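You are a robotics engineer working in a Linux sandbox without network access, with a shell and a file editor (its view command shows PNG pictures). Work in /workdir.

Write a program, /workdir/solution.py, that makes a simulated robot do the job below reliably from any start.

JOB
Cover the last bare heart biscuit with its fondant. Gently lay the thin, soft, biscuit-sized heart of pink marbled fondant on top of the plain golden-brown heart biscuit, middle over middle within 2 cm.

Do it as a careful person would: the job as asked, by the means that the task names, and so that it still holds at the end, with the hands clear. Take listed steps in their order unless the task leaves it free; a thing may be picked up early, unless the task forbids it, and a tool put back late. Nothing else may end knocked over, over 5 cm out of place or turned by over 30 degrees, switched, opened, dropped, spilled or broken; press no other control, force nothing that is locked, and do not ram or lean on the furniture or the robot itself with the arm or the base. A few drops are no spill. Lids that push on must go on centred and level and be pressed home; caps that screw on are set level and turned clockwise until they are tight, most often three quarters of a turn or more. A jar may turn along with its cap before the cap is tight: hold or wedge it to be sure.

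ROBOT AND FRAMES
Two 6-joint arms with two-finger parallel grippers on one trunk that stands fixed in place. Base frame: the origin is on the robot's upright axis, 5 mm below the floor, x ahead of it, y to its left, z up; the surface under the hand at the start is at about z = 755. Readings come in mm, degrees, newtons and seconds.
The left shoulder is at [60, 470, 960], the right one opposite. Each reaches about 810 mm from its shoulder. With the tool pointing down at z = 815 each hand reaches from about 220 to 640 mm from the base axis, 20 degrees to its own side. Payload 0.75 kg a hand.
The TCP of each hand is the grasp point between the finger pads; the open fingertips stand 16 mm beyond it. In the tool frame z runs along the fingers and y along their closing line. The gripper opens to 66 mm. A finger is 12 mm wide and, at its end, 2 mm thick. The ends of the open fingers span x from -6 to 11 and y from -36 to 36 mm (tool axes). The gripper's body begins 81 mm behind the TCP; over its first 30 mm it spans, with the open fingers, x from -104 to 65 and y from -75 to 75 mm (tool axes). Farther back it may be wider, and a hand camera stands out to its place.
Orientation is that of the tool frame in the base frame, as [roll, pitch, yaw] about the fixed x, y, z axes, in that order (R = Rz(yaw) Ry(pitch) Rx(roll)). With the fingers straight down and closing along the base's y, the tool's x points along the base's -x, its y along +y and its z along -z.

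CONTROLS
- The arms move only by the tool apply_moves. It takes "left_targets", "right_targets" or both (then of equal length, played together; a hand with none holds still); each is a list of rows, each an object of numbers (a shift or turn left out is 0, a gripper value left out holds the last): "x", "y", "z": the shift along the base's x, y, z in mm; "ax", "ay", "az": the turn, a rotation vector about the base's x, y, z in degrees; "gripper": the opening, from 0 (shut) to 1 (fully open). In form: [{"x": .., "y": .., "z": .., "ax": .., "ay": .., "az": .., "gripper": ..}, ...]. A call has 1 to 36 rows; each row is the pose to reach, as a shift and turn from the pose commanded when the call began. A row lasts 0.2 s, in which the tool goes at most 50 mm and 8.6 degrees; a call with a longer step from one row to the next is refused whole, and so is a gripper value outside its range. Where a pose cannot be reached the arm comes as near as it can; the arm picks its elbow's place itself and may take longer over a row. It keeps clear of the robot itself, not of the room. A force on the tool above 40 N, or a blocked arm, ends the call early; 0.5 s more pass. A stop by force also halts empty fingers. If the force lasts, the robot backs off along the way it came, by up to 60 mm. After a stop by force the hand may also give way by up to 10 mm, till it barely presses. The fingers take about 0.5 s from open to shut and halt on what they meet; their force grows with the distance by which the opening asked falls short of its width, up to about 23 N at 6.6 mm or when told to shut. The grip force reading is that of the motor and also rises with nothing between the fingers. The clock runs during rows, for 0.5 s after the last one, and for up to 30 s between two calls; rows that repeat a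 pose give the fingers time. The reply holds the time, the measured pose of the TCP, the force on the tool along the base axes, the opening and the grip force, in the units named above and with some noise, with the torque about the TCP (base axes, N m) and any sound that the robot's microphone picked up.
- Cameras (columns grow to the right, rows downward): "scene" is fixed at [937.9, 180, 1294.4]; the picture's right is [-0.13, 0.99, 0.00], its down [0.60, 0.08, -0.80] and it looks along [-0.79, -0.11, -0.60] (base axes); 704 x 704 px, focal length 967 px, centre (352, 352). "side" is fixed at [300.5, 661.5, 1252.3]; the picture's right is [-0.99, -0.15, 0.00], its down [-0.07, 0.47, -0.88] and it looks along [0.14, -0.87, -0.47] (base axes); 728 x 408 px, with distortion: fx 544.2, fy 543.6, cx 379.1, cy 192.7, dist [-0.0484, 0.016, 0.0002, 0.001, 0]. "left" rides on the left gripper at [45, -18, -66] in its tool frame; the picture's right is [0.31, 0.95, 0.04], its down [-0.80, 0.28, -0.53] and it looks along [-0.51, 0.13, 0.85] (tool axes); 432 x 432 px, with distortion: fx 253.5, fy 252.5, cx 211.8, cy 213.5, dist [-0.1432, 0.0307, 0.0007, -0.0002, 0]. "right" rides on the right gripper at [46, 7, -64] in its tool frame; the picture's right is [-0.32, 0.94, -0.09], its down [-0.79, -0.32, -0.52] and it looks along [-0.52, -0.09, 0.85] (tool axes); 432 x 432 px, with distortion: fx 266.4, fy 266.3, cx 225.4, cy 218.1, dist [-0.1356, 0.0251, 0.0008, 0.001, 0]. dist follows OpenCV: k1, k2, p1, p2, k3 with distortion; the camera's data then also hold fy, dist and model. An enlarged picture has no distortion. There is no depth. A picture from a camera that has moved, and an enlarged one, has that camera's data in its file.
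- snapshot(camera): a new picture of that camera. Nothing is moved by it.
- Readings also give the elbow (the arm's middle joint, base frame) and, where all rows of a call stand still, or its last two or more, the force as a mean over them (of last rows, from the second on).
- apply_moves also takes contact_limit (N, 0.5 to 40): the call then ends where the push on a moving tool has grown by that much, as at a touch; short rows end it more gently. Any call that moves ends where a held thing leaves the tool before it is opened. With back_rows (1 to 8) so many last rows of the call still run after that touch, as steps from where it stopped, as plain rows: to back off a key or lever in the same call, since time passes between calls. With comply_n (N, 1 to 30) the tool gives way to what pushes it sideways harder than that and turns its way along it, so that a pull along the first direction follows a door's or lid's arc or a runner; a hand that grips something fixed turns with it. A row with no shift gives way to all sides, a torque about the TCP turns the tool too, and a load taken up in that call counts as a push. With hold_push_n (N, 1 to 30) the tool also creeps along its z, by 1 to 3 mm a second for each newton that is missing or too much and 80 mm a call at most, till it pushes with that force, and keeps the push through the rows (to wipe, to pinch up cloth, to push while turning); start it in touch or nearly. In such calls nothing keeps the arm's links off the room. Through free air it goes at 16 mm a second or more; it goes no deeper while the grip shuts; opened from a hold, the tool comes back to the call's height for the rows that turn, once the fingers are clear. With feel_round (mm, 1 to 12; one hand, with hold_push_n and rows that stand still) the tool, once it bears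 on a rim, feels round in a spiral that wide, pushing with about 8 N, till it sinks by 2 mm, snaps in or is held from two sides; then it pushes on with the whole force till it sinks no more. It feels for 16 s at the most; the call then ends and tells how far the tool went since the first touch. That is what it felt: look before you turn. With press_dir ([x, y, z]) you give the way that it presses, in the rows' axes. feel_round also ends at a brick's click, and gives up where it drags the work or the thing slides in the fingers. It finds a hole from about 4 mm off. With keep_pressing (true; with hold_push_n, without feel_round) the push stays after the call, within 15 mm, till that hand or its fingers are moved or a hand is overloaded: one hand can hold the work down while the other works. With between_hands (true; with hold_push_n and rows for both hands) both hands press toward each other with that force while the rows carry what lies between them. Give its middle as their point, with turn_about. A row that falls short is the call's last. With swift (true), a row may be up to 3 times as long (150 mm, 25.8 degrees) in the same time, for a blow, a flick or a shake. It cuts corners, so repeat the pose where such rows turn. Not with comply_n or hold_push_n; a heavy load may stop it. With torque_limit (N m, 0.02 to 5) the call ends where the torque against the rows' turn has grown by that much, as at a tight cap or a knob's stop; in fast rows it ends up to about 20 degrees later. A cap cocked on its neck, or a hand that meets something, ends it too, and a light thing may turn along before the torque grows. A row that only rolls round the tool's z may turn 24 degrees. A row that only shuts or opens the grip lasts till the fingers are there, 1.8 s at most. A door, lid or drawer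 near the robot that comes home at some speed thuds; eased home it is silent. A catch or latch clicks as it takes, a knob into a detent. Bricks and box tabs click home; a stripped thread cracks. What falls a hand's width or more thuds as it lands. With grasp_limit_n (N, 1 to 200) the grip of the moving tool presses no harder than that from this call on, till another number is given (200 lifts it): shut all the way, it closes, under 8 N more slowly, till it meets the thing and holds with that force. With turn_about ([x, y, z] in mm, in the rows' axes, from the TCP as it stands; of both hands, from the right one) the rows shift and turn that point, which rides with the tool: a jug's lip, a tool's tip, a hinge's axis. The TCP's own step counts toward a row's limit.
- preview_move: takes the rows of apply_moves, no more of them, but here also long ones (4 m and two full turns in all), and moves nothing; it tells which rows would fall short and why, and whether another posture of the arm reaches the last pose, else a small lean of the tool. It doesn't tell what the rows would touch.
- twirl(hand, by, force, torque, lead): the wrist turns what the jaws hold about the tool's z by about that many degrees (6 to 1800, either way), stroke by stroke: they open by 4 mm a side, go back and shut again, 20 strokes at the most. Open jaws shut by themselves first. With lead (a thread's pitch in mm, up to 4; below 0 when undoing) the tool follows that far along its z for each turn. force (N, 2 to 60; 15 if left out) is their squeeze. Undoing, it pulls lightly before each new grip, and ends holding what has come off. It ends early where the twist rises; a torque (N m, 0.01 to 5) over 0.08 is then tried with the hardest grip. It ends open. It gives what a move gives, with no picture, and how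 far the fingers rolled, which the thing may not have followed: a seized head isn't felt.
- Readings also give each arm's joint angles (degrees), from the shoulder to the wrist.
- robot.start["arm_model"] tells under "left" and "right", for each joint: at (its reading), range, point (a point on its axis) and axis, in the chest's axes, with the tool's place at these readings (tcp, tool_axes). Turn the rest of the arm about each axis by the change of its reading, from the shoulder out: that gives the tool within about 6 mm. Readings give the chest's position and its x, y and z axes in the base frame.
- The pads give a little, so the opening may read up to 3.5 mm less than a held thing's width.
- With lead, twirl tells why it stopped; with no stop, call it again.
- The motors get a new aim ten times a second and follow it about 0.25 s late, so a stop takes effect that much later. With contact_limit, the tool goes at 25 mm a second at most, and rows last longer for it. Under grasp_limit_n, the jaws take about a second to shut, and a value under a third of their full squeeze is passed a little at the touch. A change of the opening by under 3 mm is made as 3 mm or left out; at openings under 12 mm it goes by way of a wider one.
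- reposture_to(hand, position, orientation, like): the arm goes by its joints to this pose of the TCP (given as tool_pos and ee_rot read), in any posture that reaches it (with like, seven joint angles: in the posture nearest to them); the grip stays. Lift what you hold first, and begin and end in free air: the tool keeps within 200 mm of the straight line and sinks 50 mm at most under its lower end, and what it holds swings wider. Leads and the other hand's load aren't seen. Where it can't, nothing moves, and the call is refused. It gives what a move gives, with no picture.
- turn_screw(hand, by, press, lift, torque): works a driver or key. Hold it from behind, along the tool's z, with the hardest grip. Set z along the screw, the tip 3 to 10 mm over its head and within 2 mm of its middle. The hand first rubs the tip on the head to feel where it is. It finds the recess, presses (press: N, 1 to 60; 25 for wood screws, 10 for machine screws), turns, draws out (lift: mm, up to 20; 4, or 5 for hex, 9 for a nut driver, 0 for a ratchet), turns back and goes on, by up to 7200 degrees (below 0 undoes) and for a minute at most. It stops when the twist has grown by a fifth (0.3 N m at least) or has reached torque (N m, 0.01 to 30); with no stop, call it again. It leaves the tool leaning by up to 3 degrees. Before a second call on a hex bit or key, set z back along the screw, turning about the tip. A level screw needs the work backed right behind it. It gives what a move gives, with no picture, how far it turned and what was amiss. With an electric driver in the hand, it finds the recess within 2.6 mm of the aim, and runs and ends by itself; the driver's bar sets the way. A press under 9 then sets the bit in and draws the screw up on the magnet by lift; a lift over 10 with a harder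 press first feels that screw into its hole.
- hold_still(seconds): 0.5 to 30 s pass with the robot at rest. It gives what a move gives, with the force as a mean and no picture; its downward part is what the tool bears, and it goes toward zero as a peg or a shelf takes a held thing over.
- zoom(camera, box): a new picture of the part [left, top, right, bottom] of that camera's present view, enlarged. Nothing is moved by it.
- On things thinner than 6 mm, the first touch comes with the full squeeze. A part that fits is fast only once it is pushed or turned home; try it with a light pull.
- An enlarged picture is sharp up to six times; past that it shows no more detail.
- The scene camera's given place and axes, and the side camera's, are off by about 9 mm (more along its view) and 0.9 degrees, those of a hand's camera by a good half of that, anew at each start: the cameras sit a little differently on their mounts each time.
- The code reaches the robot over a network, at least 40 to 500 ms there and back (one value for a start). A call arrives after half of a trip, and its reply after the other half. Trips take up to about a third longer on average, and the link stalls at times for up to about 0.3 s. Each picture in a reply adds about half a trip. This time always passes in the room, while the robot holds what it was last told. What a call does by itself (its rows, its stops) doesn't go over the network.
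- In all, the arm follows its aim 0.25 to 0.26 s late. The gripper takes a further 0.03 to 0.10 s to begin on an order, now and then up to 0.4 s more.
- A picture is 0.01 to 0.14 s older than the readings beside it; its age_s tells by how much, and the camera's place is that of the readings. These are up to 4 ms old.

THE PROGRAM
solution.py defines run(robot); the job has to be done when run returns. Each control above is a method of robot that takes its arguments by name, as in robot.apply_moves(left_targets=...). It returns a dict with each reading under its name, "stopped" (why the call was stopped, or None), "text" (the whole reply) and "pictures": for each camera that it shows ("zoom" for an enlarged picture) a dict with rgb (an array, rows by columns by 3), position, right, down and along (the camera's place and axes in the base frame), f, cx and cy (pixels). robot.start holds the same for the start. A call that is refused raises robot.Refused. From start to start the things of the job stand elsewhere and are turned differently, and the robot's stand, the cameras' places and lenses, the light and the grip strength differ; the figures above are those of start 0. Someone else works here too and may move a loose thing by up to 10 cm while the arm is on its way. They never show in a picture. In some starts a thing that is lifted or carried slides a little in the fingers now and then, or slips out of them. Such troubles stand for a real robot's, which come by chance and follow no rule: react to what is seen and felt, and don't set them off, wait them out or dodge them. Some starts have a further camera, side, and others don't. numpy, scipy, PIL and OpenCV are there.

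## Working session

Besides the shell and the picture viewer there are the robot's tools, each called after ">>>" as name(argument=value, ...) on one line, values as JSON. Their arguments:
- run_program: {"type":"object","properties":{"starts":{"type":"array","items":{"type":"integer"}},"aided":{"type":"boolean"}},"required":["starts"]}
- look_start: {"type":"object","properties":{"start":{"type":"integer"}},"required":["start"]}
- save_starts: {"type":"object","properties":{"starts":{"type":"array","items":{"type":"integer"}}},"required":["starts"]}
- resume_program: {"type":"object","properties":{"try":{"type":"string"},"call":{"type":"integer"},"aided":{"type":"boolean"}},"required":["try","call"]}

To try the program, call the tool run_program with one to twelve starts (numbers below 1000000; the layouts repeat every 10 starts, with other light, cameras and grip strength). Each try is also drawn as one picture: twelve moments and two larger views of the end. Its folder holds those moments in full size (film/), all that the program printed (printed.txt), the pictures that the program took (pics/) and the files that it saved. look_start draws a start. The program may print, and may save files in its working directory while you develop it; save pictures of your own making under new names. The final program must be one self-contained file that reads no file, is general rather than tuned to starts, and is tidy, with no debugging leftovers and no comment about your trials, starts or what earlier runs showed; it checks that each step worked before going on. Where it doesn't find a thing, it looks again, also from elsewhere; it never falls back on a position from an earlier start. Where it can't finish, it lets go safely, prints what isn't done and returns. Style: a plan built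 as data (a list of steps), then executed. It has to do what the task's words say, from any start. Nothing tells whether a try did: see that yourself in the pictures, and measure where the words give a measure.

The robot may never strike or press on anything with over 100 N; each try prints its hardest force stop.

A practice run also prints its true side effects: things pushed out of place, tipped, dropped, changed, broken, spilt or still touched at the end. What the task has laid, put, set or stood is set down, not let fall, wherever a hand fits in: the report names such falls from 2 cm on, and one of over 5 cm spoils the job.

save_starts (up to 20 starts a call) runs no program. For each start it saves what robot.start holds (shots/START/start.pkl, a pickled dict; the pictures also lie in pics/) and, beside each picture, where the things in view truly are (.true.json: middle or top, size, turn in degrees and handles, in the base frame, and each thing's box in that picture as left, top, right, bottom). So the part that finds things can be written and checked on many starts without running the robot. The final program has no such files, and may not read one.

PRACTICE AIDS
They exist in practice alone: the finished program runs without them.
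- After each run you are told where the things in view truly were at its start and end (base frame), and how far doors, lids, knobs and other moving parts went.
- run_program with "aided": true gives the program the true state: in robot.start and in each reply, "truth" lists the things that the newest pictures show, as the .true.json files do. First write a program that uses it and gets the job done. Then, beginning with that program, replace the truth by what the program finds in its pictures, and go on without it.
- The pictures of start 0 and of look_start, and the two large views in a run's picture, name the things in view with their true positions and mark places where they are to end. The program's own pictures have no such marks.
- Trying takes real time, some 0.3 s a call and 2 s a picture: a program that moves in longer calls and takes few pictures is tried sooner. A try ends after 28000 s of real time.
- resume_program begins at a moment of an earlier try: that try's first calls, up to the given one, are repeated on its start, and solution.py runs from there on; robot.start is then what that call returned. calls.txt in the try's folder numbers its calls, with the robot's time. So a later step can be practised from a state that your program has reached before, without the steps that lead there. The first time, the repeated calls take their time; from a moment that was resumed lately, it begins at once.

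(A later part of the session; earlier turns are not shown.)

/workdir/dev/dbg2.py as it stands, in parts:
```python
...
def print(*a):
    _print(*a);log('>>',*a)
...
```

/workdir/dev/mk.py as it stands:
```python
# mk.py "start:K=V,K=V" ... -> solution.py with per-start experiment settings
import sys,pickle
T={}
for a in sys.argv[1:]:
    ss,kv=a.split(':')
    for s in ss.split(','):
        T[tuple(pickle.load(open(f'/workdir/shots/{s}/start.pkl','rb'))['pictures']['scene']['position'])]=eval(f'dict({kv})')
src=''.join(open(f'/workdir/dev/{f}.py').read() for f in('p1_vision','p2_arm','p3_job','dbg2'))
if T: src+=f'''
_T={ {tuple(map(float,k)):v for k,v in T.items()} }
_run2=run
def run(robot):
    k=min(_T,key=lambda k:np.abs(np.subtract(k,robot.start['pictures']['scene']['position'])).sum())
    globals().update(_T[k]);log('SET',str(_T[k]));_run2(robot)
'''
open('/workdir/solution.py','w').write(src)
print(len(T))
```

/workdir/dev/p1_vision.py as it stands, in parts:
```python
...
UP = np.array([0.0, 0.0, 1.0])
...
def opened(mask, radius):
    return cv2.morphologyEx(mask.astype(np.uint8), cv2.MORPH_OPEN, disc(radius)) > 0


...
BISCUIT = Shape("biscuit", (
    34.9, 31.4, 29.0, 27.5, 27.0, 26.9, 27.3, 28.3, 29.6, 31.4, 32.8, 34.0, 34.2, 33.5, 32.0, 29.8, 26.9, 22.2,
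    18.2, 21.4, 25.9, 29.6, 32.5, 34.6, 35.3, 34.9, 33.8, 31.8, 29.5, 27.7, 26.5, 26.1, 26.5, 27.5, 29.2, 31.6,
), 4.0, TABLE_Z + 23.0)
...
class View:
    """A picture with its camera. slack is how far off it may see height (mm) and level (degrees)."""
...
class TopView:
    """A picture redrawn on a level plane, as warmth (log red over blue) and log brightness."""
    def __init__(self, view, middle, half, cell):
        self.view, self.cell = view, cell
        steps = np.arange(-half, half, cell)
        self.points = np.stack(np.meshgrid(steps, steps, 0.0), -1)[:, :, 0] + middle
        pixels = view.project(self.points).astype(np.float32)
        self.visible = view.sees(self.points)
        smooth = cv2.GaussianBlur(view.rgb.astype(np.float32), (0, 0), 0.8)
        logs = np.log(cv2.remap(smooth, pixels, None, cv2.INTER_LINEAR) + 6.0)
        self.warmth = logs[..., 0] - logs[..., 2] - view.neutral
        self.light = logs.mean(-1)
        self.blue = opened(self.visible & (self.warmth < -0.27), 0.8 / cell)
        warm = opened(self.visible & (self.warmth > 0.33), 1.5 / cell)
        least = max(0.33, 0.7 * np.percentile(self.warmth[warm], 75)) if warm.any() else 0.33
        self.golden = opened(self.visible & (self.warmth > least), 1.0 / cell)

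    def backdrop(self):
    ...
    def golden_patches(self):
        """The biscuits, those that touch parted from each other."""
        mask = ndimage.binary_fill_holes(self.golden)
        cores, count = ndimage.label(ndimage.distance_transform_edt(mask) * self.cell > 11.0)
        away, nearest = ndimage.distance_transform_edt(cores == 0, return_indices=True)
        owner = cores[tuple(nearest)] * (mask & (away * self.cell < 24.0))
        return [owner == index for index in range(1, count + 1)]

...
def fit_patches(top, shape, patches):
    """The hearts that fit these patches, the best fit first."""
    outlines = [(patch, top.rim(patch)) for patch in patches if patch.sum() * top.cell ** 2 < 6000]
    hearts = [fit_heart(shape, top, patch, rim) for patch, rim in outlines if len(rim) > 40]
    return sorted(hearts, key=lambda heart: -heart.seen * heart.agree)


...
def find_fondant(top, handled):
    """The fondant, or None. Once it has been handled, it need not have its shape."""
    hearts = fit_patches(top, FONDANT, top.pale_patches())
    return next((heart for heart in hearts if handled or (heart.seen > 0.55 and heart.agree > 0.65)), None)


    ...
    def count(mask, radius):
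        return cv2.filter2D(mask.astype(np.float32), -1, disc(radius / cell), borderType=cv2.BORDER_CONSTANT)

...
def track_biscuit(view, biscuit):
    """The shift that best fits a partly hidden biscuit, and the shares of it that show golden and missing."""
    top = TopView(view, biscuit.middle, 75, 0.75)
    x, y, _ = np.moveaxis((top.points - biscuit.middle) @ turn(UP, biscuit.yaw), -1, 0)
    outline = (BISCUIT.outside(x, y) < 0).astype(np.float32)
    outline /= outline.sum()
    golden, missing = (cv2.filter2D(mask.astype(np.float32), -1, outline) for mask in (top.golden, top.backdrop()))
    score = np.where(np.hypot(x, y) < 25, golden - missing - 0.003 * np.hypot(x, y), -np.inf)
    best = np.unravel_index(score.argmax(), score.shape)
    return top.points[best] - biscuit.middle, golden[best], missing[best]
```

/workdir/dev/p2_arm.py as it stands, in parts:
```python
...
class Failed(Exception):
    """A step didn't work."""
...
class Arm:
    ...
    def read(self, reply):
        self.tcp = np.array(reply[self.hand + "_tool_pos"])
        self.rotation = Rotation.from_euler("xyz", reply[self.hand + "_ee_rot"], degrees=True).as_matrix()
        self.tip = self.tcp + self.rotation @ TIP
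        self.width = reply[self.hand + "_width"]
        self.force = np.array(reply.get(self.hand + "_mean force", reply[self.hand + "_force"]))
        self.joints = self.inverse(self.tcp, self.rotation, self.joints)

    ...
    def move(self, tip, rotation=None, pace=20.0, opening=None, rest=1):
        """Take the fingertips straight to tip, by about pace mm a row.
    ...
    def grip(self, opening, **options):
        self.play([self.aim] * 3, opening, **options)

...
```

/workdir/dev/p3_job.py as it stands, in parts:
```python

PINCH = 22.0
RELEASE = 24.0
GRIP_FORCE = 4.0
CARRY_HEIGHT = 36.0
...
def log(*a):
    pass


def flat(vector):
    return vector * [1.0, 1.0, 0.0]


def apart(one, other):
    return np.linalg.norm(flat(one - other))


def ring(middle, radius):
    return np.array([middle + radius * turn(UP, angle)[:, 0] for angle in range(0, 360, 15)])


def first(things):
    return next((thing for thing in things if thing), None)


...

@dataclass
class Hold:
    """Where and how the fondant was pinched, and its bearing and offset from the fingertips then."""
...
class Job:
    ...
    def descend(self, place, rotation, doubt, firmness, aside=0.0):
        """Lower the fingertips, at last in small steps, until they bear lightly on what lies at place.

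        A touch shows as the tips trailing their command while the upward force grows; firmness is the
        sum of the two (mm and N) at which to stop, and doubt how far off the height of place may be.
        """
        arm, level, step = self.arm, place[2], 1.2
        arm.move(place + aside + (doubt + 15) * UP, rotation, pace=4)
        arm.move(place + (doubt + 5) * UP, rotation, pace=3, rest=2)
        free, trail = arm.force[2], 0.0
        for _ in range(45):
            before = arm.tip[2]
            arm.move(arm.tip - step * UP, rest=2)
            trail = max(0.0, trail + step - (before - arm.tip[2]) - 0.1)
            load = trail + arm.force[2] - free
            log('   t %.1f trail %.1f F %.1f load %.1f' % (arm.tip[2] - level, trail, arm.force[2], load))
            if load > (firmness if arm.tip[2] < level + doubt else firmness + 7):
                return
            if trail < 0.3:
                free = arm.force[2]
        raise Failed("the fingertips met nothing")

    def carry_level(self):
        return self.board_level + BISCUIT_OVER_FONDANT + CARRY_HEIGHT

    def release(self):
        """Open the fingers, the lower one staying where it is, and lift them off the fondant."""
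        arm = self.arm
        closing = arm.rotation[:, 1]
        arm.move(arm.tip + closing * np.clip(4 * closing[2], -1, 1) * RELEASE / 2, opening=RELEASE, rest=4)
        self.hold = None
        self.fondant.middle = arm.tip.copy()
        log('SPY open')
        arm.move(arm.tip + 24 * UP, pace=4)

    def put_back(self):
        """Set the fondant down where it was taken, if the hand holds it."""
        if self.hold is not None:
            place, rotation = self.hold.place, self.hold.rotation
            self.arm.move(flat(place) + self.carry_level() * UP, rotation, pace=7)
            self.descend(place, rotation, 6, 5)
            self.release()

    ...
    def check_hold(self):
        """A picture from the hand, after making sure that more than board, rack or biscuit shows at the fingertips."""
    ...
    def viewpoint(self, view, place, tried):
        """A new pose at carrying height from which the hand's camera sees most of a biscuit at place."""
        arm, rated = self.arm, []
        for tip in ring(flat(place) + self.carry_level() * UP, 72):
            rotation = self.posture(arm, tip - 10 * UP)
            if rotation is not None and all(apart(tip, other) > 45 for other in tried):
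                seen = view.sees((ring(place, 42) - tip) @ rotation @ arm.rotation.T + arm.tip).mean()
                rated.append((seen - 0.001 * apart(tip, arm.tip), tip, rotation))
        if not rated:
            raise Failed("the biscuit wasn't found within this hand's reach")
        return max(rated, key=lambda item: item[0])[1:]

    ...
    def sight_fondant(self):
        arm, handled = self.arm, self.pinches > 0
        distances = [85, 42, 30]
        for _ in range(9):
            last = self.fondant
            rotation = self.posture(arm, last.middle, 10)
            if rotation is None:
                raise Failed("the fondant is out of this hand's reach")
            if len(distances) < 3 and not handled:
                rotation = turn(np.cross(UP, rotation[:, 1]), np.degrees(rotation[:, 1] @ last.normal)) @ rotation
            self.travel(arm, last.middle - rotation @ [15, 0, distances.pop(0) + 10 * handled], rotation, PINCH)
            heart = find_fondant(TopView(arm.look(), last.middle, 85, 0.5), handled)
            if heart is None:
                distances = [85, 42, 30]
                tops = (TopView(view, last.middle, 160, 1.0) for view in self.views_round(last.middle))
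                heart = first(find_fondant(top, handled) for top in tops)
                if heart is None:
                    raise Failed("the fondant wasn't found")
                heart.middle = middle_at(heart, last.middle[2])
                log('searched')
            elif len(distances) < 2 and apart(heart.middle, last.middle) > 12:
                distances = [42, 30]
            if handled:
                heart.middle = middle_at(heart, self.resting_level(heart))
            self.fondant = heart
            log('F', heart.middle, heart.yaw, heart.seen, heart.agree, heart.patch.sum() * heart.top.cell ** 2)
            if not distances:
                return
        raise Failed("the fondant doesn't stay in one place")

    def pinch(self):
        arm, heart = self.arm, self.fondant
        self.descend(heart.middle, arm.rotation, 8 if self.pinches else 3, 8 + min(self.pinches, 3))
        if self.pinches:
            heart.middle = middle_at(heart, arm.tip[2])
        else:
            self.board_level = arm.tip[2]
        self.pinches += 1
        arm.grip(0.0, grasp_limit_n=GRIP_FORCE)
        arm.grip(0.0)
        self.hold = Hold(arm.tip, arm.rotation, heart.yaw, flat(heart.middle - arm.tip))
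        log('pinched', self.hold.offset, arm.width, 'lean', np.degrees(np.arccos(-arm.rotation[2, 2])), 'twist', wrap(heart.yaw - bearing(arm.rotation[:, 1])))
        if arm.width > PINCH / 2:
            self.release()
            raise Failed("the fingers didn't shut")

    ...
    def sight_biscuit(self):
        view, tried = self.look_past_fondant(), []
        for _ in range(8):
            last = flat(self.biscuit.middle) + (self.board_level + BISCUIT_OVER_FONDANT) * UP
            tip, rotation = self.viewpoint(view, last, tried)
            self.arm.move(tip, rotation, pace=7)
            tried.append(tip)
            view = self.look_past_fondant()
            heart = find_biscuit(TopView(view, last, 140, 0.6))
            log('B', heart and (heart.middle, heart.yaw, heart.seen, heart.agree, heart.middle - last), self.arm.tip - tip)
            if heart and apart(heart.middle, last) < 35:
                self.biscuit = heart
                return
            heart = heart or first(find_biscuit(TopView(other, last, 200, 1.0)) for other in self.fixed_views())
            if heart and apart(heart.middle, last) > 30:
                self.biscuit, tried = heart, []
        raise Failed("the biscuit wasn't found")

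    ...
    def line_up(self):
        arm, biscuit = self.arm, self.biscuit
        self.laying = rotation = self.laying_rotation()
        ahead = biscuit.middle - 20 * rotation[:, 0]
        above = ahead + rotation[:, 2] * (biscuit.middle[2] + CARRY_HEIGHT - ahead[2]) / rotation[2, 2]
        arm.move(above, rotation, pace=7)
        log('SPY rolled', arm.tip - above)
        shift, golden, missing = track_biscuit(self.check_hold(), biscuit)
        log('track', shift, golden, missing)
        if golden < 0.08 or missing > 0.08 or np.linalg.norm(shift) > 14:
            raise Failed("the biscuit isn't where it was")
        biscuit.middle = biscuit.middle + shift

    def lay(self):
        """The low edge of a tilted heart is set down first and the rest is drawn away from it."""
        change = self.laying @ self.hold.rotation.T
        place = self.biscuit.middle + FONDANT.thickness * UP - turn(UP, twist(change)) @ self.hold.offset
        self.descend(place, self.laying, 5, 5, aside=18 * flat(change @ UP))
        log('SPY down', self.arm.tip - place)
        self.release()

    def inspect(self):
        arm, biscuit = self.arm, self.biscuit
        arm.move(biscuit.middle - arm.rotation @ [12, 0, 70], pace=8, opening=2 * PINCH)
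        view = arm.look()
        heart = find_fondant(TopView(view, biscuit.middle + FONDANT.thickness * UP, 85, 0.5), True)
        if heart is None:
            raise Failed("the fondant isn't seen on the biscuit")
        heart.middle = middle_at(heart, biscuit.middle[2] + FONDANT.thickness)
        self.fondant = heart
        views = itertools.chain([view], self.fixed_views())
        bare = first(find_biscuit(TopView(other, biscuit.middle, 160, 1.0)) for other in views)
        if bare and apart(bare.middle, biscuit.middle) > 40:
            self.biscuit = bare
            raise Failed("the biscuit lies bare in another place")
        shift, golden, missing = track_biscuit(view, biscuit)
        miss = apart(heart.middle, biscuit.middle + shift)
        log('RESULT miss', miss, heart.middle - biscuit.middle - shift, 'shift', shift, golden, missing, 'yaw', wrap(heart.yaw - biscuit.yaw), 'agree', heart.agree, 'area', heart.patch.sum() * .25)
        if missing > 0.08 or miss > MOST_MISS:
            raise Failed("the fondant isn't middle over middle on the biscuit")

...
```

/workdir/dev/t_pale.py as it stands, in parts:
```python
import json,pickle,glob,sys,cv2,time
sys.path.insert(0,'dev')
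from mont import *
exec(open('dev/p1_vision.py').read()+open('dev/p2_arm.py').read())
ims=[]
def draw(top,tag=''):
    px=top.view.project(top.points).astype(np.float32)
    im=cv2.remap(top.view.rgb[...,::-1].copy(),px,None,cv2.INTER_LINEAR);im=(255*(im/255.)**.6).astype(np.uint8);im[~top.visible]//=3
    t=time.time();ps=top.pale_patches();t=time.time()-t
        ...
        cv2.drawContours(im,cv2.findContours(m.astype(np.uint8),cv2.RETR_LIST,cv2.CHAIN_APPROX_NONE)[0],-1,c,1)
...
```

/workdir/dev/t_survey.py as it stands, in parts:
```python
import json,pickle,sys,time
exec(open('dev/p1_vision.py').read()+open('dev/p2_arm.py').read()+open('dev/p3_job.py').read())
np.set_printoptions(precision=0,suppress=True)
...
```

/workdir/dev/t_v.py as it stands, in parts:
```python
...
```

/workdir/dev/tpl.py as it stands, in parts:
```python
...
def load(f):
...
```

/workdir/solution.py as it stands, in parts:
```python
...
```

View /workdir/dev/m.png

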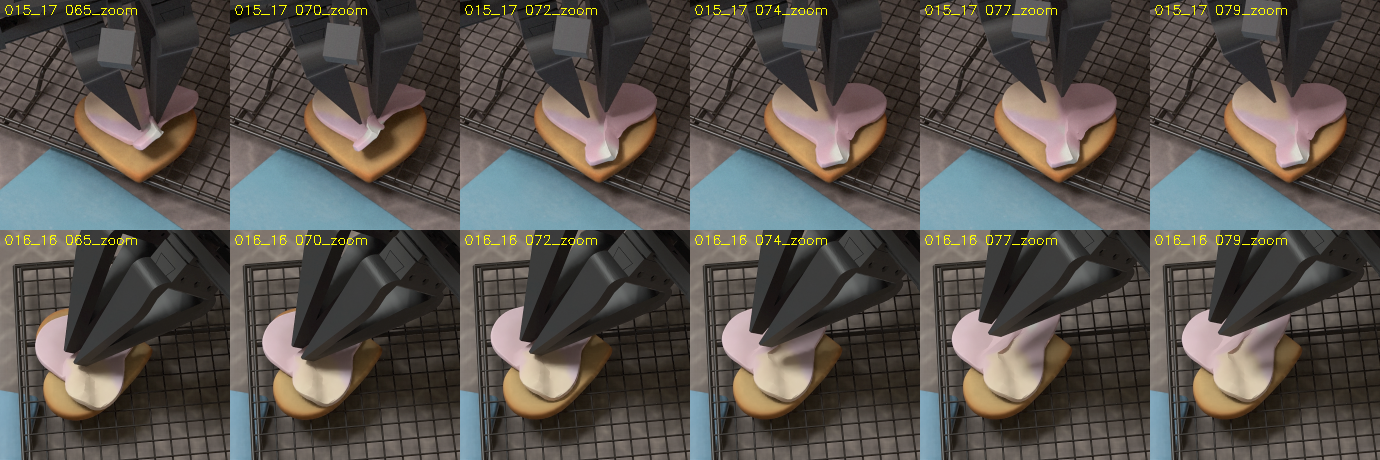

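```bash
cd /workdir && grep -B8 "SPY down" runs/014_start12/log.txt | cut -c1-70 | head -8; for s in 10 14 17 19; do echo $s; grep -m1 -B14 "SPY down" runs/014_start$s/log.txt | grep '^   t' | awk '{printf "%s/%s/%s ",$2,$6,$8} END{print ""}'; done; python3 dev/t_v.py '014_start1[02]' check_hold 2:5 raw
```

```text
holds 0.01
holds 0.01
B ([444.4 -81.1 790.3] -25.3 0.69 1.00 [11.7 -12.1 11.5]) [0.1 0.8 -2.
askew 0 tilt 20 lean 9.9 roll -79.0
SPY rolled [0.2 1.3 8.3] TRUE ((426.0 -64.0 820.0) 840.0 806.0)(440.0 
holds 0.00
track [9.8 2.2 0.0] 0.79 0.02
   t 4.9 trail 0.0 F 3.3 load 7.2
10
4.8/3.7/2.7 3.3/3.3/1.9 2.9/4.0/3.2 3.0/4.9/5.3 
14
9.1/4.4/1.9 9.1/4.1/2.8 8.2/4.3/3.1 7.7/5.0/4.5 6.0/5.8/4.6 5.1/5.6/4.6 5.3/4.9/5.3 4.4/6.0/6.6 
17
5.3/2.5/1.1 5.4/3.9/2.5 5.4/4.2/4.0 3.0/4.2/2.7 2.2/4.7/3.6 1.8/4.8/4.4 1.5/5.2/5.6 
19
8.3/4.8/1.0 7.8/4.7/1.5 7.6/4.9/2.6 7.1/5.1/3.5 6.4/5.1/3.8 5.5/5.8/4.7 5.0/6.0/5.5 
```

View /workdir/dev/m.png

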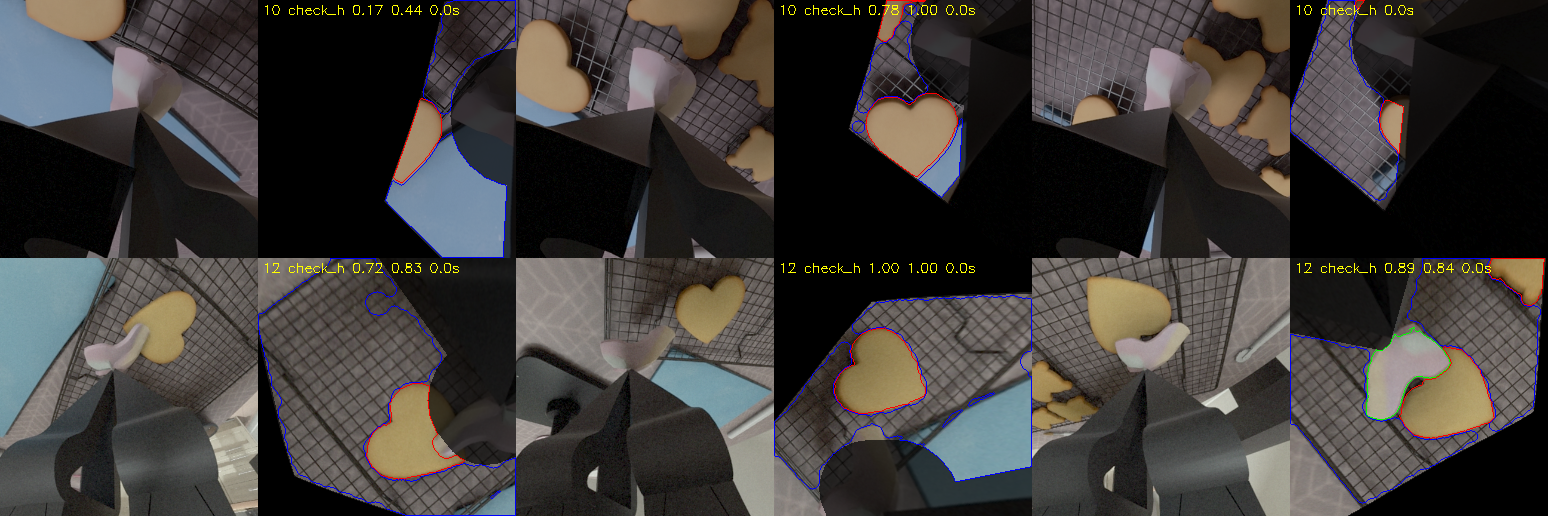

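```bash
cd /workdir && python3 - <<'E'
import pickle,time
exec(open('dev/p1_vision.py').read())
es=[e for e in pickle.load(open('runs/014_start10/data.pkl','rb')) if e['tag']=='check_hold']
e=es[3];v=View.__new__(View);v.__dict__=e['view']
for half,cell in((140,.6),(90,.7),(140,.7),(140,1.0)):
  for z in (774.5,775):
    P=e['B'][0].copy();P[2]=z
    top=TopView(v,P,half,cell)
    print(half,cell,[(h.middle.round(),round(h.yaw),round(h.seen,2),round(h.agree,2),round(h.patch.sum()*cell**2)) for h in fit_patches(top,BISCUIT,top.golden_patches())][:2])
E
grep -h survey runs/014_*/log.txt
```

```text
140 0.6 [(array([586., 248., 776.]), -69, 0.25, np.float64(0.73), 614), (array([505., 241., 779.]), -75, 0.28, np.float64(0.46), 888)]
140 0.6 [(array([586., 248., 776.]), -68, 0.28, np.float64(0.73), 620), (array([463., 194., 779.]), 12, 0.28, np.float64(0.5), 1001)]
90 0.7 [(array([488.,  88., 770.]), -85, 0.78, np.float64(1.0), 2621)]
90 0.7 [(array([488.,  88., 770.]), -85, 0.78, np.float64(1.0), 2597)]
140 0.7 [(array([586., 248., 776.]), -68, 0.28, np.float64(0.75), 603), (array([505., 242., 778.]), -76, 0.28, np.float64(0.46), 873)]
140 0.7 [(array([586., 248., 776.]), -68, 0.28, np.float64(0.74), 609), (array([505., 242., 779.]), -74, 0.28, np.float64(0.46), 885)]
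140 1.0 [(array([504., 241., 780.]), -72, 0.31, np.float64(0.49), 864), (array([462., 194., 780.]), 12, 0.22, np.float64(0.46), 1004)]
140 1.0 [(array([586., 248., 776.]), -69, 0.25, np.float64(0.74), 601), (array([505., 242., 778.]), -74, 0.28, np.float64(0.52), 871)]
survey [428.0 -156.0 762.0] [552.2 67.9 761.0] [480.9 93.1 775.0]
survey [416.0 -264.0 762.0] [548.6 -74.8 761.0] [422.6 -42.8 775.0]
survey [456.0 -184.0 762.0] [566.3 7.5 761.0] [492.4 41.9 775.0]
survey [428.0 -220.0 762.0] [594.9 -29.6 761.0] [456.1 -33.2 775.0]
survey [444.0 -232.0 762.0] [581.3 -22.0 761.0] [491.6 -3.0 775.0]
survey [392.0 -256.0 762.0] [550.3 -25.3 761.0] [430.6 10.9 775.0]
```

```bash
cd /workdir && python3 - <<'E'
import pickle,time,glob
exec(open('dev/p1_vision.py').read())
for d in sorted(glob.glob('runs/01[34]_*')):
    es=pickle.load(open(d+'/data.pkl','rb'));o=[];f=[]
    for e in es[:14]:
        v=View.__new__(View);v.__dict__=e['view']
        if e['tag']=='check_hold':
            top=TopView(v,e['B'][0],45,.7);w=opened(top.visible&(top.warmth>.3),5)
            if w.sum()>2000:o.append('%.2f-%.2f'%tuple(np.percentile(top.warmth[w],[5,75])))
        if e['tag']=='sight_fondant' and len(f)<3:
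            top=TopView(v,e['F'],60,.7);h=find_fondant(top,True)
            if h:f.append('%.2f'%np.percentile(top.warmth[h.patch],92))
    print(d[-7:],'lobe',*f,'biscuit',*o)
E
```

```text
_start1 lobe 0.15 0.15 0.15 biscuit
start11 lobe 0.11 0.11 0.11 biscuit 0.57-0.71 0.48-0.98
start14 lobe 0.13 0.13 0.13 biscuit
start17 lobe 0.13 0.13 0.13 biscuit 0.48-0.54
_start4 lobe 0.15 0.15 0.15 biscuit 0.58-0.69 0.37-0.79
_start6 lobe 0.15 0.15 biscuit
_start7 lobe 0.16 0.17 0.18 biscuit 0.53-0.67 0.46-0.68
start10 lobe 0.14 0.14 0.15 biscuit 0.54-0.61 0.54-0.59 0.55-0.64 0.33-0.58
start12 lobe 0.12 0.12 biscuit 0.57-0.71 0.55-0.76 0.61-0.70 0.62-0.70 0.63-0.73 0.55-0.70
start14 lobe 0.13 0.13 0.13 biscuit 0.48-0.55 0.47-0.53 0.41-0.57 0.48-0.56
start16 lobe 0.10 0.10 0.10 biscuit 0.46-0.51 0.36-0.72 0.46-0.52
start17 lobe 0.13 0.13 0.13 biscuit 0.49-0.55 0.49-0.55 0.48-0.56 0.48-0.54 0.49-0.56
start19 lobe 0.12 0.13 0.14 biscuit 0.48-0.57 0.45-0.59
```

```bash
cd /workdir && python3 - <<'E'
def sub(s,a,b):
    assert s.count(a)==1,(s.count(a),a);return s.replace(a,b)
v=open('dev/p1_vision.py').read()
v=sub(v,'''        warm = opened(self.visible & (self.warmth > 0.33), 1.5 / cell)
        least = max(0.33, 0.7 * np.percentile(self.warmth[warm], 75)) if warm.any() else 0.33
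        self.golden = opened(self.visible & (self.warmth > least), 1.0 / cell)
''','''        self.golden = opened(self.visible & (self.warmth > 0.38), 1.0 / cell)
''')
v=sub(v,'top = TopView(view, biscuit.middle, 75, 0.75)','top = TopView(view, biscuit.middle, 75, 0.75)')
v=sub(v,'np.hypot(x, y) < 25,','np.hypot(x, y) < 30,')
open('dev/p1_vision.py','w').write(v)
j=open('dev/p3_job.py').read()
j=sub(j,'PINCH = 22.0\nRELEASE = 24.0\n','RELEASE_OPENING = 9.0\n')
j=sub(j,'''@dataclass
class Hold:''','''def bite_for(rotation):
    """How wide to pinch: a wide bite creases the fondant, but leaning fingertips gather less of it."""
    return float(np.interp(np.degrees(np.arccos(-rotation[2, 2])), [14.0, 35.0], [16.0, 22.0]))


@dataclass
class Hold:''')
j=sub(j,'load = trail + arm.force[2] - free','load = trail + min(arm.force[2] - free, trail + 1.0)')
a=j.index('    def release(');b=j.index('    def put_back(')
j=j[:a]+'''    def release(self):
        """Open the fingers a little and lift them slowly, since the fold may cling to one of them at first."""
        arm, place = self.arm, self.arm.tip
        arm.grip(RELEASE_OPENING)
        self.hold, self.fondant.middle = None, place.copy()
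        log('SPY open')
        for _ in range(8):
            if arm.tip[2] < place[2] + 22:
                arm.move(flat(place) + (arm.tip[2] + 8) * UP, pace=2)
                log('   up', arm.tip - place)
        log('SPY off')

'''+j[b:]
j=sub(j,'rotation, PINCH)','rotation, bite_for(rotation))')
j=sub(j,'if arm.width > PINCH / 2:','if arm.width > RELEASE_OPENING:')
j=sub(j,'''        for tip in ring(flat(place) + self.carry_level() * UP, 72):
''','''        above = flat(place) + self.carry_level() * UP
        for tip in np.vstack([ring(above, 56)[::2], ring(above, 72)[1::2], ring(above, 86)[::2]]):
''')
j=sub(j,'''            if heart and apart(heart.middle, last) < 35:
                self.biscuit = heart
''','''            if heart and apart(heart.middle, last) < 35:
                heart.middle[2] = (heart.middle[2] + last[2]) / 2
                self.biscuit = heart
''')
a=j.index("        ahead = biscuit.middle - 20");b=j.index('    def lay(')
j=j[:a]+'''        ahead = -20 * rotation[:, 0]
        above = ahead + rotation[:, 2] * (CARRY_HEIGHT - ahead[2]) / rotation[2, 2]
        for _ in range(3):
            arm.move(biscuit.middle + above, rotation, pace=7)
            log('SPY rolled', arm.tip - above - biscuit.middle)
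            shift, golden, missing = track_biscuit(self.check_hold(), biscuit)
            log('track', shift, golden, missing)
            if golden < 0.08 or missing > 0.08:
                break
            biscuit.middle = biscuit.middle + shift
            if np.linalg.norm(shift) < 15:
                return
        raise Failed("the biscuit isn't where it was")

'''+j[b:]
j=sub(j,'self.descend(place, self.laying, 5, 5,','self.descend(place, self.laying, 7, 7,')
j=sub(j,'self.descend(place, rotation, 6, 5)','self.descend(place, rotation, 6, 7)')
j=sub(j,'[12, 0, 70], pace=8, opening=2 * PINCH)','[12, 0, 55], pace=8, opening=40.0)')
open('dev/p3_job.py','w').write(j)
E
python3 dev/t_survey.py | cut -c1-40 | tr '\n' ';'; python3 dev/mk.py "10,11,12,13,14,15,16,17,18,19:MOST_FAILURES=3"
```

```text
0 [-8. 10. -3.] [-2. 12. -3.] [[14, 0], ;1 [-6. -9. 12.] [-1. -4. 12.] [[34, 14],;2 [-12.  -4.   0.] [-7. -3.  0.] [[None,;3 [-19.  -5.   3.] [-6.  1.  3.] [[26, 1;4 [5. 7. 5.] [ 8. -9.  5.] [[34, 12], [5;5 [ 8. -8.  2.] [ 14. -11.   2.] [[None,;6 [-31.  11.  -4.] [-13.  15.  -4.] [[30;7 [-1. -9.  8.] [  8. -13.   8.] [[None,;8 [-1. 12.  7.] [3. 8. 7.] [[14, 0], [No;9 [ 3. -9.  4.] [ 14. -23.   4.] [[40, 1;10 [-7. 10. -3.] [-3.  9. -3.] [[14, 0],;11 [-6.  1. 12.] [ 7. -5. 12.] [[32, 14];12 [-26.  23.   0.] [-16.  15.   0.] [[N;13 [11.  2.  3.] [11. -4.  3.] [[32, 14];14 [-15.  -1.   5.] [-3.  2.  5.] [[30, ;15 [14.  4.  2.] [14.  5.  2.] [[None, 2;16 [  7. -16.  -4.] [  9. -13.  -4.] [[N;17 [-4. 11.  8.] [5. 5. 8.] [[42, 18], [;18 [-20.   8.   7.] [-14.   9.   7.] [[1;19 [-10.  -0.   4.] [-9.  0.  4.] [[34, ;10
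```

>>> run_program(starts=[10,11,12,13,14,15,17], aided=true)

```text
start 10: the program ran to its end; ended at 83 s after 52 calls; force stops 0; side effects: none; picture: runs/017_start10/film.png
truly, at the start (base frame, mm): fondant heart middle [559.0, 58.0, 764.0]; plain heart biscuit middle [483.0, 80.0, 776.0], turned -9.0 degrees; teddy bear biscuit middle [461.0, 272.0, 776.0], turned 96.0 degrees; teddy bear biscuit middle [422.0, 223.0, 776.0], turned 96.0 degrees; teddy bear biscuit middle [510.0, 229.0, 776.0], turned 96.0 degrees; water pot middle [342.0, 269.0, 772.0], turned 98.0 degrees; teddy bear biscuit middle [468.0, 182.0, 776.0], turned 96.0 degrees; cooling rack middle [445.0, 164.0, 764.0], turned 49.0 degrees; water brush middle [408.0, 429.0, 760.0], turned 52.0 degrees; lustre dust pot middle [526.0, 408.0, 761.0], turned 152.0 degrees; teddy bear biscuit middle [591.0, 233.0, 776.0], turned 96.0 degrees; phone stand arm middle [413.0, -254.0, 1211.0], turned to 0.0 degrees (shut 0.0, open 170.0); phone stand middle [426.0, -168.0, 977.0], turned 19.0 degrees; stitching wheel middle [293.0, -69.0, 760.0], turned -85.0 degrees; toothed wheel middle [286.0, 2.0, 759.0], turned to -0.0 degrees (shut 0.0, open 360.0); dusting brush middle [603.0, 397.0, 760.0], turned 108.0 degrees
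truly, at the end (base frame, mm): fondant heart middle [490.0, 87.0, 782.0]; plain heart biscuit middle [484.0, 80.0, 776.0], turned -9.0 degrees; cooling rack middle [445.0, 164.0, 764.0], turned 49.0 degrees; teddy bear biscuit middle [468.0, 182.0, 776.0], turned 96.0 degrees; teddy bear biscuit middle [510.0, 229.0, 776.0], turned 96.0 degrees; teddy bear biscuit middle [422.0, 223.0, 776.0], turned 96.0 degrees; fondant board middle [633.0, 24.0, 759.0], turned 33.0 degrees; teddy bear biscuit middle [591.0, 233.0, 776.0], turned 96.0 degrees; teddy bear biscuit middle [461.0, 272.0, 776.0], turned 96.0 degrees; phone stand middle [426.0, -168.0, 977.0], turned 19.0 degrees; toothed wheel middle [286.0, 2.0, 759.0], turned to -0.0 degrees (shut 0.0, open 360.0); phone stand arm middle [413.0, -254.0, 1211.0], turned to 0.0 degrees (shut 0.0, open 170.0); phone clamp middle [393.0, -358.0, 1204.0], slid to -0.0 (shut 0.0, open 26.0); water pot middle [342.0, 269.0, 772.0], turned 98.0 degrees; stitching wheel middle [293.0, -69.0, 760.0], turned -85.0 degrees; teddy bear cutter middle [660.0, -172.0, 763.0], turned 61.0 degrees
truly, parts that move: phone stand arm turns from 0 (shut) to 170 (open) degrees: 0 at the start, 0 to 0 on the way, 0 at the end; toothed wheel turns from 0 (shut) to 360 (open) degrees: -0 at the start, -0 to -0 on the way, -0 at the end; phone clamp slides from 0 (shut) to 26 (open) mm: -0 at the start, -0 to -0 on the way, -0 at the end
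Done: the fondant lies on the biscuit.

start 11: the program ran to its end; ended at 252 s after 187 calls; force stops 7, the hardest at 40 N; side effects: none; picture: runs/017_start11/film.png
truly, at the start (base frame, mm): fondant heart middle [574.0, 1.0, 749.0]; plain heart biscuit middle [503.0, 31.0, 761.0], turned -91.0 degrees; phone stand middle [452.0, -207.0, 971.0], turned 45.0 degrees; phone stand arm middle [479.0, -294.0, 1215.0], turned to 0.0 degrees (shut 0.0, open 170.0); water pot middle [314.0, 172.0, 756.0], turned 141.0 degrees; stitching wheel middle [301.0, -122.0, 745.0], turned -98.0 degrees; teddy bear biscuit middle [435.0, 165.0, 761.0], turned 96.0 degrees; toothed wheel middle [310.0, -51.0, 744.0], turned to -0.0 degrees (shut 0.0, open 360.0); cooling rack middle [459.0, 106.0, 749.0], turned 50.0 degrees; teddy bear biscuit middle [481.0, 124.0, 761.0], turned 96.0 degrees; teddy bear biscuit middle [473.0, 215.0, 761.0], turned 96.0 degrees; teddy bear biscuit middle [523.0, 172.0, 761.0], turned 96.0 degrees; water brush middle [390.0, 309.0, 745.0], turned 74.0 degrees; phone clamp middle [508.0, -400.0, 1207.0], slid to -0.0 (shut 0.0, open 27.0); teddy bear biscuit middle [604.0, 177.0, 761.0], turned 96.0 degrees; fondant smoother middle [541.0, -378.0, 764.0], turned 74.0 degrees
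truly, at the end (base frame, mm): fondant heart middle [507.0, 29.0, 768.0]; plain heart biscuit middle [501.0, 35.0, 761.0], turned -90.0 degrees; cooling rack middle [459.0, 106.0, 749.0], turned 50.0 degrees; teddy bear biscuit middle [481.0, 124.0, 761.0], turned 96.0 degrees; teddy bear biscuit middle [523.0, 172.0, 761.0], turned 96.0 degrees; teddy bear biscuit middle [435.0, 165.0, 761.0], turned 96.0 degrees; fondant board middle [648.0, -33.0, 743.0], turned 34.0 degrees; teddy bear biscuit middle [604.0, 177.0, 761.0], turned 96.0 degrees; teddy bear biscuit middle [473.0, 215.0, 761.0], turned 96.0 degrees; phone stand middle [452.0, -207.0, 971.0], turned 45.0 degrees; toothed wheel middle [310.0, -51.0, 744.0], turned to -0.0 degrees (shut 0.0, open 360.0); water pot middle [314.0, 172.0, 756.0], turned 141.0 degrees; stitching wheel middle [301.0, -122.0, 745.0], turned -98.0 degrees; phone stand arm middle [479.0, -294.0, 1215.0], turned to 0.0 degrees (shut 0.0, open 170.0); water brush middle [390.0, 309.0, 745.0], turned 74.0 degrees; lustre dust pot middle [582.0, 346.0, 745.0], turned 117.0 degrees
truly, parts that move: phone stand arm turns from 0 (shut) to 170 (open) degrees: 0 at the start, 0 to 0 on the way, 0 at the end; toothed wheel turns from 0 (shut) to 360 (open) degrees: -0 at the start, -0 to -0 on the way, -0 at the end; phone clamp slides from 0 (shut) to 27 (open) mm: -0 at the start, -0 to -0 on the way, -0 at the end
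Couldn't check that it lies middle over middle: the fondant isn't middle over middle on the biscuit
Couldn't check that it lies middle over middle: the fondant isn't seen on the biscuit
Done: the fondant lies on the biscuit.

start 12: the program ran to its end; ended at 113 s after 76 calls; force stops 0; side effects: none; picture: runs/017_start12/film.png
truly, at the start (base frame, mm): fondant heart middle [575.0, -98.0, 761.0]; plain heart biscuit middle [440.0, -65.0, 773.0], turned 49.0 degrees; phone stand middle [414.0, -280.0, 979.0], turned 3.0 degrees; phone stand arm middle [377.0, -361.0, 1219.0], turned to 0.0 degrees (shut 0.0, open 170.0); stitching wheel middle [279.0, -145.0, 757.0], turned -89.0 degrees; toothed wheel middle [279.0, -73.0, 756.0], turned to -0.0 degrees (shut 0.0, open 360.0); water pot middle [405.0, 144.0, 769.0], turned 75.0 degrees; teddy bear biscuit middle [466.0, 87.0, 773.0], turned 86.0 degrees; cooling rack middle [479.0, 25.0, 761.0], turned 40.0 degrees; teddy bear biscuit middle [505.0, 40.0, 773.0], turned 86.0 degrees; teddy bear biscuit middle [512.0, 130.0, 773.0], turned 86.0 degrees; water brush middle [446.0, 222.0, 757.0], turned 14.0 degrees; ball tool middle [560.0, -390.0, 757.0], turned 82.0 degrees; fondant smoother middle [477.0, -466.0, 776.0], turned 108.0 degrees; teddy bear biscuit middle [554.0, 79.0, 773.0], turned 86.0 degrees; fondant board middle [643.0, -143.0, 756.0], turned 24.0 degrees
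truly, at the end (base frame, mm): fondant heart middle [439.0, -65.0, 778.0]; plain heart biscuit middle [440.0, -65.0, 773.0], turned 49.0 degrees; cooling rack middle [479.0, 25.0, 761.0], turned 40.0 degrees; teddy bear biscuit middle [505.0, 40.0, 773.0], turned 86.0 degrees; teddy bear biscuit middle [466.0, 87.0, 773.0], turned 86.0 degrees; phone stand middle [414.0, -280.0, 979.0], turned 3.0 degrees; teddy bear biscuit middle [554.0, 79.0, 773.0], turned 86.0 degrees; toothed wheel middle [279.0, -73.0, 756.0], turned to -0.0 degrees (shut 0.0, open 360.0); stitching wheel middle [279.0, -145.0, 757.0], turned -89.0 degrees; teddy bear biscuit middle [512.0, 130.0, 773.0], turned 86.0 degrees; fondant board middle [643.0, -143.0, 756.0], turned 24.0 degrees; water pot middle [405.0, 144.0, 769.0], turned 75.0 degrees; teddy bear biscuit middle [635.0, 70.0, 773.0], turned 86.0 degrees; water brush middle [446.0, 222.0, 757.0], turned 14.0 degrees; ball tool middle [560.0, -390.0, 757.0], turned 82.0 degrees; teddy bear cutter middle [680.0, -341.0, 760.0], turned 89.0 degrees
truly, parts that move: phone stand arm turns from 0 (shut) to 170 (open) degrees: 0 at the start, 0 to 0 on the way, 0 at the end; toothed wheel turns from 0 (shut) to 360 (open) degrees: -0 at the start, -0 to -0 on the way, -0 at the end
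Done: the fondant lies on the biscuit.

start 13: the program ran to its end; ended at 89 s after 64 calls; force stops 0; side effects: none; picture: runs/017_start13/film.png
truly, at the start (base frame, mm): fondant heart middle [590.0, 34.0, 758.0]; plain heart biscuit middle [501.0, 38.0, 770.0], turned -72.0 degrees; phone stand middle [448.0, -175.0, 970.0], turned 18.0 degrees; stitching wheel middle [317.0, -103.0, 754.0], turned -82.0 degrees; toothed wheel middle [308.0, -32.0, 753.0], turned to -0.0 degrees (shut 0.0, open 360.0); water pot middle [356.0, 212.0, 765.0], turned 96.0 degrees; teddy bear biscuit middle [453.0, 199.0, 770.0], turned 96.0 degrees; phone stand arm middle [435.0, -261.0, 1204.0], turned to 0.0 degrees (shut 0.0, open 170.0); cooling rack middle [476.0, 139.0, 758.0], turned 49.0 degrees; teddy bear biscuit middle [499.0, 158.0, 770.0], turned 96.0 degrees; teddy bear biscuit middle [491.0, 248.0, 770.0], turned 96.0 degrees; teddy bear biscuit middle [541.0, 205.0, 770.0], turned 96.0 degrees; water brush middle [412.0, 350.0, 754.0], turned 52.0 degrees; fondant smoother middle [557.0, -322.0, 773.0], turned 100.0 degrees; teddy bear biscuit middle [622.0, 209.0, 770.0], turned 96.0 degrees; fondant board middle [664.0, 0.0, 752.0], turned 33.0 degrees
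truly, at the end (base frame, mm): fondant heart middle [505.0, 38.0, 775.0]; plain heart biscuit middle [501.0, 38.0, 770.0], turned -72.0 degrees; cooling rack middle [476.0, 139.0, 758.0], turned 49.0 degrees; teddy bear biscuit middle [499.0, 158.0, 770.0], turned 96.0 degrees; teddy bear biscuit middle [453.0, 199.0, 770.0], turned 96.0 degrees; phone stand middle [448.0, -175.0, 970.0], turned 18.0 degrees; teddy bear biscuit middle [541.0, 205.0, 770.0], turned 96.0 degrees; fondant board middle [664.0, 0.0, 752.0], turned 33.0 degrees; toothed wheel middle [308.0, -32.0, 753.0], turned to -0.0 degrees (shut 0.0, open 360.0); teddy bear biscuit middle [491.0, 248.0, 770.0], turned 96.0 degrees; water pot middle [356.0, 212.0, 765.0], turned 96.0 degrees; stitching wheel middle [317.0, -103.0, 754.0], turned -82.0 degrees; teddy bear biscuit middle [622.0, 209.0, 770.0], turned 96.0 degrees; phone stand arm middle [435.0, -261.0, 1204.0], turned to 0.0 degrees (shut 0.0, open 170.0); water brush middle [412.0, 350.0, 754.0], turned 52.0 degrees; teddy bear cutter middle [761.0, -180.0, 757.0], turned 62.0 degrees
truly, parts that move: toothed wheel turns from 0 (shut) to 360 (open) degrees: -0 at the start, -0 to -0 on the way, -0 at the end; phone stand arm turns from 0 (shut) to 170 (open) degrees: 0 at the start, 0 to 0 on the way, 0 at the end
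Done: the fondant lies on the biscuit.

start 14: the program ran to its end; ended at 88 s after 62 calls; force stops 0; side effects: none; picture: runs/017_start14/film.png
truly, at the start (base frame, mm): fondant heart middle [581.0, 9.0, 756.0]; plain heart biscuit middle [500.0, 38.0, 769.0], turned 18.0 degrees; phone stand middle [458.0, -186.0, 957.0], turned 20.0 degrees; water pot middle [323.0, 214.0, 764.0], turned 94.0 degrees; teddy bear biscuit middle [444.0, 175.0, 769.0], turned 96.0 degrees; stitching wheel middle [315.0, -112.0, 753.0], turned -66.0 degrees; teddy bear biscuit middle [483.0, 224.0, 769.0], turned 96.0 degrees; toothed wheel middle [287.0, -47.0, 752.0], turned to -0.0 degrees (shut 0.0, open 360.0); teddy bear biscuit middle [490.0, 134.0, 769.0], turned 96.0 degrees; cooling rack middle [467.0, 115.0, 757.0], turned 49.0 degrees; teddy bear biscuit middle [532.0, 181.0, 769.0], turned 96.0 degrees; water brush middle [466.0, 354.0, 752.0], turned 4.0 degrees; teddy bear biscuit middle [613.0, 185.0, 769.0], turned 96.0 degrees; dusting brush middle [637.0, 364.0, 752.0], turned 120.0 degrees; fondant smoother middle [538.0, -357.0, 772.0], turned 101.0 degrees; fondant board middle [655.0, -25.0, 751.0], turned 33.0 degrees
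truly, at the end (base frame, mm): fondant heart middle [499.0, 37.0, 774.0]; plain heart biscuit middle [500.0, 38.0, 769.0], turned 18.0 degrees; cooling rack middle [467.0, 115.0, 757.0], turned 49.0 degrees; teddy bear biscuit middle [490.0, 134.0, 769.0], turned 96.0 degrees; teddy bear biscuit middle [444.0, 175.0, 769.0], turned 96.0 degrees; teddy bear biscuit middle [532.0, 181.0, 769.0], turned 96.0 degrees; teddy bear biscuit middle [483.0, 224.0, 769.0], turned 96.0 degrees; teddy bear biscuit middle [613.0, 185.0, 769.0], turned 96.0 degrees; phone stand middle [458.0, -186.0, 957.0], turned 20.0 degrees; fondant board middle [655.0, -25.0, 751.0], turned 33.0 degrees; toothed wheel middle [287.0, -47.0, 752.0], turned to -0.0 degrees (shut 0.0, open 360.0); stitching wheel middle [315.0, -112.0, 753.0], turned -66.0 degrees; water pot middle [323.0, 214.0, 764.0], turned 94.0 degrees; water brush middle [466.0, 354.0, 752.0], turned 4.0 degrees; heart cutter middle [778.0, -144.0, 758.0], turned 102.0 degrees; dusting brush middle [637.0, 364.0, 752.0], turned 120.0 degrees
truly, parts that move: toothed wheel turns from 0 (shut) to 360 (open) degrees: -0 at the start, -0 to -0 on the way, -0 at the end
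Done: the fondant lies on the biscuit.

start 15: the program ran to its end; ended at 94 s after 67 calls; force stops 0; side effects: none; picture: runs/017_start15/film.png
truly, at the start (base frame, mm): fondant heart middle [599.0, -34.0, 759.0]; plain heart biscuit middle [566.0, 29.0, 772.0], turned 96.0 degrees; water pot middle [400.0, 183.0, 767.0], turned 85.0 degrees; teddy bear biscuit middle [493.0, 153.0, 772.0], turned 85.0 degrees; cooling rack middle [505.0, 90.0, 760.0], turned 39.0 degrees; phone stand middle [457.0, -215.0, 978.0], turned 30.0 degrees; teddy bear biscuit middle [531.0, 104.0, 772.0], turned 85.0 degrees; teddy bear biscuit middle [540.0, 194.0, 772.0], turned 85.0 degrees; teddy bear biscuit middle [581.0, 143.0, 772.0], turned 85.0 degrees; stitching wheel middle [313.0, -92.0, 755.0], turned -95.0 degrees; toothed wheel middle [320.0, -21.0, 754.0], turned to -0.0 degrees (shut 0.0, open 360.0); water brush middle [508.0, 329.0, 755.0], turned 25.0 degrees; teddy bear biscuit middle [662.0, 132.0, 772.0], turned 85.0 degrees; lustre dust pot middle [637.0, 336.0, 756.0], turned 106.0 degrees; fondant smoother middle [492.0, -384.0, 775.0], turned 103.0 degrees; fondant board middle [665.0, -81.0, 754.0], turned 23.0 degrees
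truly, at the end (base frame, mm): fondant heart middle [558.0, 31.0, 776.0]; plain heart biscuit middle [566.0, 29.0, 772.0], turned 96.0 degrees; cooling rack middle [505.0, 90.0, 760.0], turned 39.0 degrees; teddy bear biscuit middle [531.0, 104.0, 772.0], turned 85.0 degrees; teddy bear biscuit middle [581.0, 143.0, 772.0], turned 85.0 degrees; teddy bear biscuit middle [493.0, 153.0, 772.0], turned 85.0 degrees; teddy bear biscuit middle [662.0, 132.0, 772.0], turned 85.0 degrees; teddy bear biscuit middle [540.0, 194.0, 772.0], turned 85.0 degrees; fondant board middle [665.0, -81.0, 754.0], turned 23.0 degrees; phone stand middle [457.0, -215.0, 978.0], turned 30.0 degrees; water pot middle [400.0, 183.0, 767.0], turned 85.0 degrees; toothed wheel middle [320.0, -21.0, 754.0], turned to -0.0 degrees (shut 0.0, open 360.0); stitching wheel middle [313.0, -92.0, 755.0], turned -95.0 degrees; water brush middle [508.0, 329.0, 755.0], turned 25.0 degrees; teddy bear cutter middle [681.0, -278.0, 759.0], turned 100.0 degrees; lustre dust pot middle [637.0, 336.0, 756.0], turned 106.0 degrees
truly, parts that move: toothed wheel turns from 0 (shut) to 360 (open) degrees: -0 at the start, -0 to -0 on the way, -0 at the end
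Done: the fondant lies on the biscuit.

start 17: the program ran to its end; ended at 224 s after 166 calls; force stops 1, the hardest at 40 N; side effects: none; picture: runs/017_start17/film.png
truly, at the start (base frame, mm): fondant heart middle [585.0, -33.0, 753.0]; plain heart biscuit middle [491.0, -16.0, 766.0], turned 53.0 degrees; water pot middle [378.0, 176.0, 761.0], turned 88.0 degrees; phone stand arm middle [388.0, -320.0, 1188.0], turned to 0.0 degrees (shut 0.0, open 170.0); teddy bear biscuit middle [472.0, 150.0, 766.0], turned 88.0 degrees; teddy bear biscuit middle [517.0, 193.0, 766.0], turned 88.0 degrees; cooling rack middle [487.0, 87.0, 754.0], turned 41.0 degrees; teddy bear biscuit middle [512.0, 103.0, 766.0], turned 88.0 degrees; phone stand middle [427.0, -245.0, 960.0], turned -1.0 degrees; phone clamp middle [336.0, -408.0, 1181.0], slid to -0.0 (shut 0.0, open 25.0); teddy bear biscuit middle [560.0, 143.0, 766.0], turned 88.0 degrees; water brush middle [519.0, 339.0, 749.0], turned 33.0 degrees; toothed wheel middle [288.0, -6.0, 748.0], turned to -0.0 degrees (shut 0.0, open 360.0); stitching wheel middle [299.0, -76.0, 749.0], turned -81.0 degrees; teddy bear biscuit middle [641.0, 136.0, 766.0], turned 88.0 degrees; lustre dust pot middle [640.0, 346.0, 750.0], turned 90.0 degrees
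truly, at the end (base frame, mm): fondant heart middle [488.0, -33.0, 774.0]; plain heart biscuit middle [496.0, -20.0, 766.0], turned 68.0 degrees; cooling rack middle [487.0, 87.0, 754.0], turned 41.0 degrees; teddy bear biscuit middle [512.0, 103.0, 766.0], turned 88.0 degrees; teddy bear biscuit middle [472.0, 150.0, 766.0], turned 88.0 degrees; teddy bear biscuit middle [560.0, 143.0, 766.0], turned 88.0 degrees; fondant board middle [653.0, -78.0, 748.0], turned 25.0 degrees; phone stand middle [427.0, -245.0, 960.0], turned -1.0 degrees; stitching wheel middle [299.0, -76.0, 749.0], turned -81.0 degrees; toothed wheel middle [288.0, -6.0, 748.0], turned to -0.0 degrees (shut 0.0, open 360.0); teddy bear biscuit middle [517.0, 193.0, 766.0], turned 88.0 degrees; teddy bear biscuit middle [641.0, 136.0, 766.0], turned 88.0 degrees; water pot middle [378.0, 176.0, 761.0], turned 88.0 degrees; teddy bear cutter middle [675.0, -268.0, 753.0], turned 58.0 degrees; heart cutter middle [765.0, -214.0, 755.0], turned 93.0 degrees; water brush middle [519.0, 339.0, 749.0], turned 33.0 degrees
truly, parts that move: phone stand arm turns from 0 (shut) to 170 (open) degrees: 0 at the start, 0 to 0 on the way, 0 at the end; phone clamp slides from 0 (shut) to 25 (open) mm: -0 at the start, -0 to -0 on the way, -0 at the end; toothed wheel turns from 0 (shut) to 360 (open) degrees: -0 at the start, -0 to -0 on the way, -0 at the end
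Couldn't check that it lies middle over middle: the fondant isn't middle over middle on the biscuit
Couldn't sight the fondant: the fondant doesn't stay in one place
Couldn't check that it lies middle over middle: the fondant isn't middle over middle on the biscuit
Not done: choose a hand; sight the fondant; pinch the fondant; lift the fondant; sight the biscuit; line the fondant up with the biscuit; lay the fondant on the biscuit; check that it lies middle over middle; take the hand away
```

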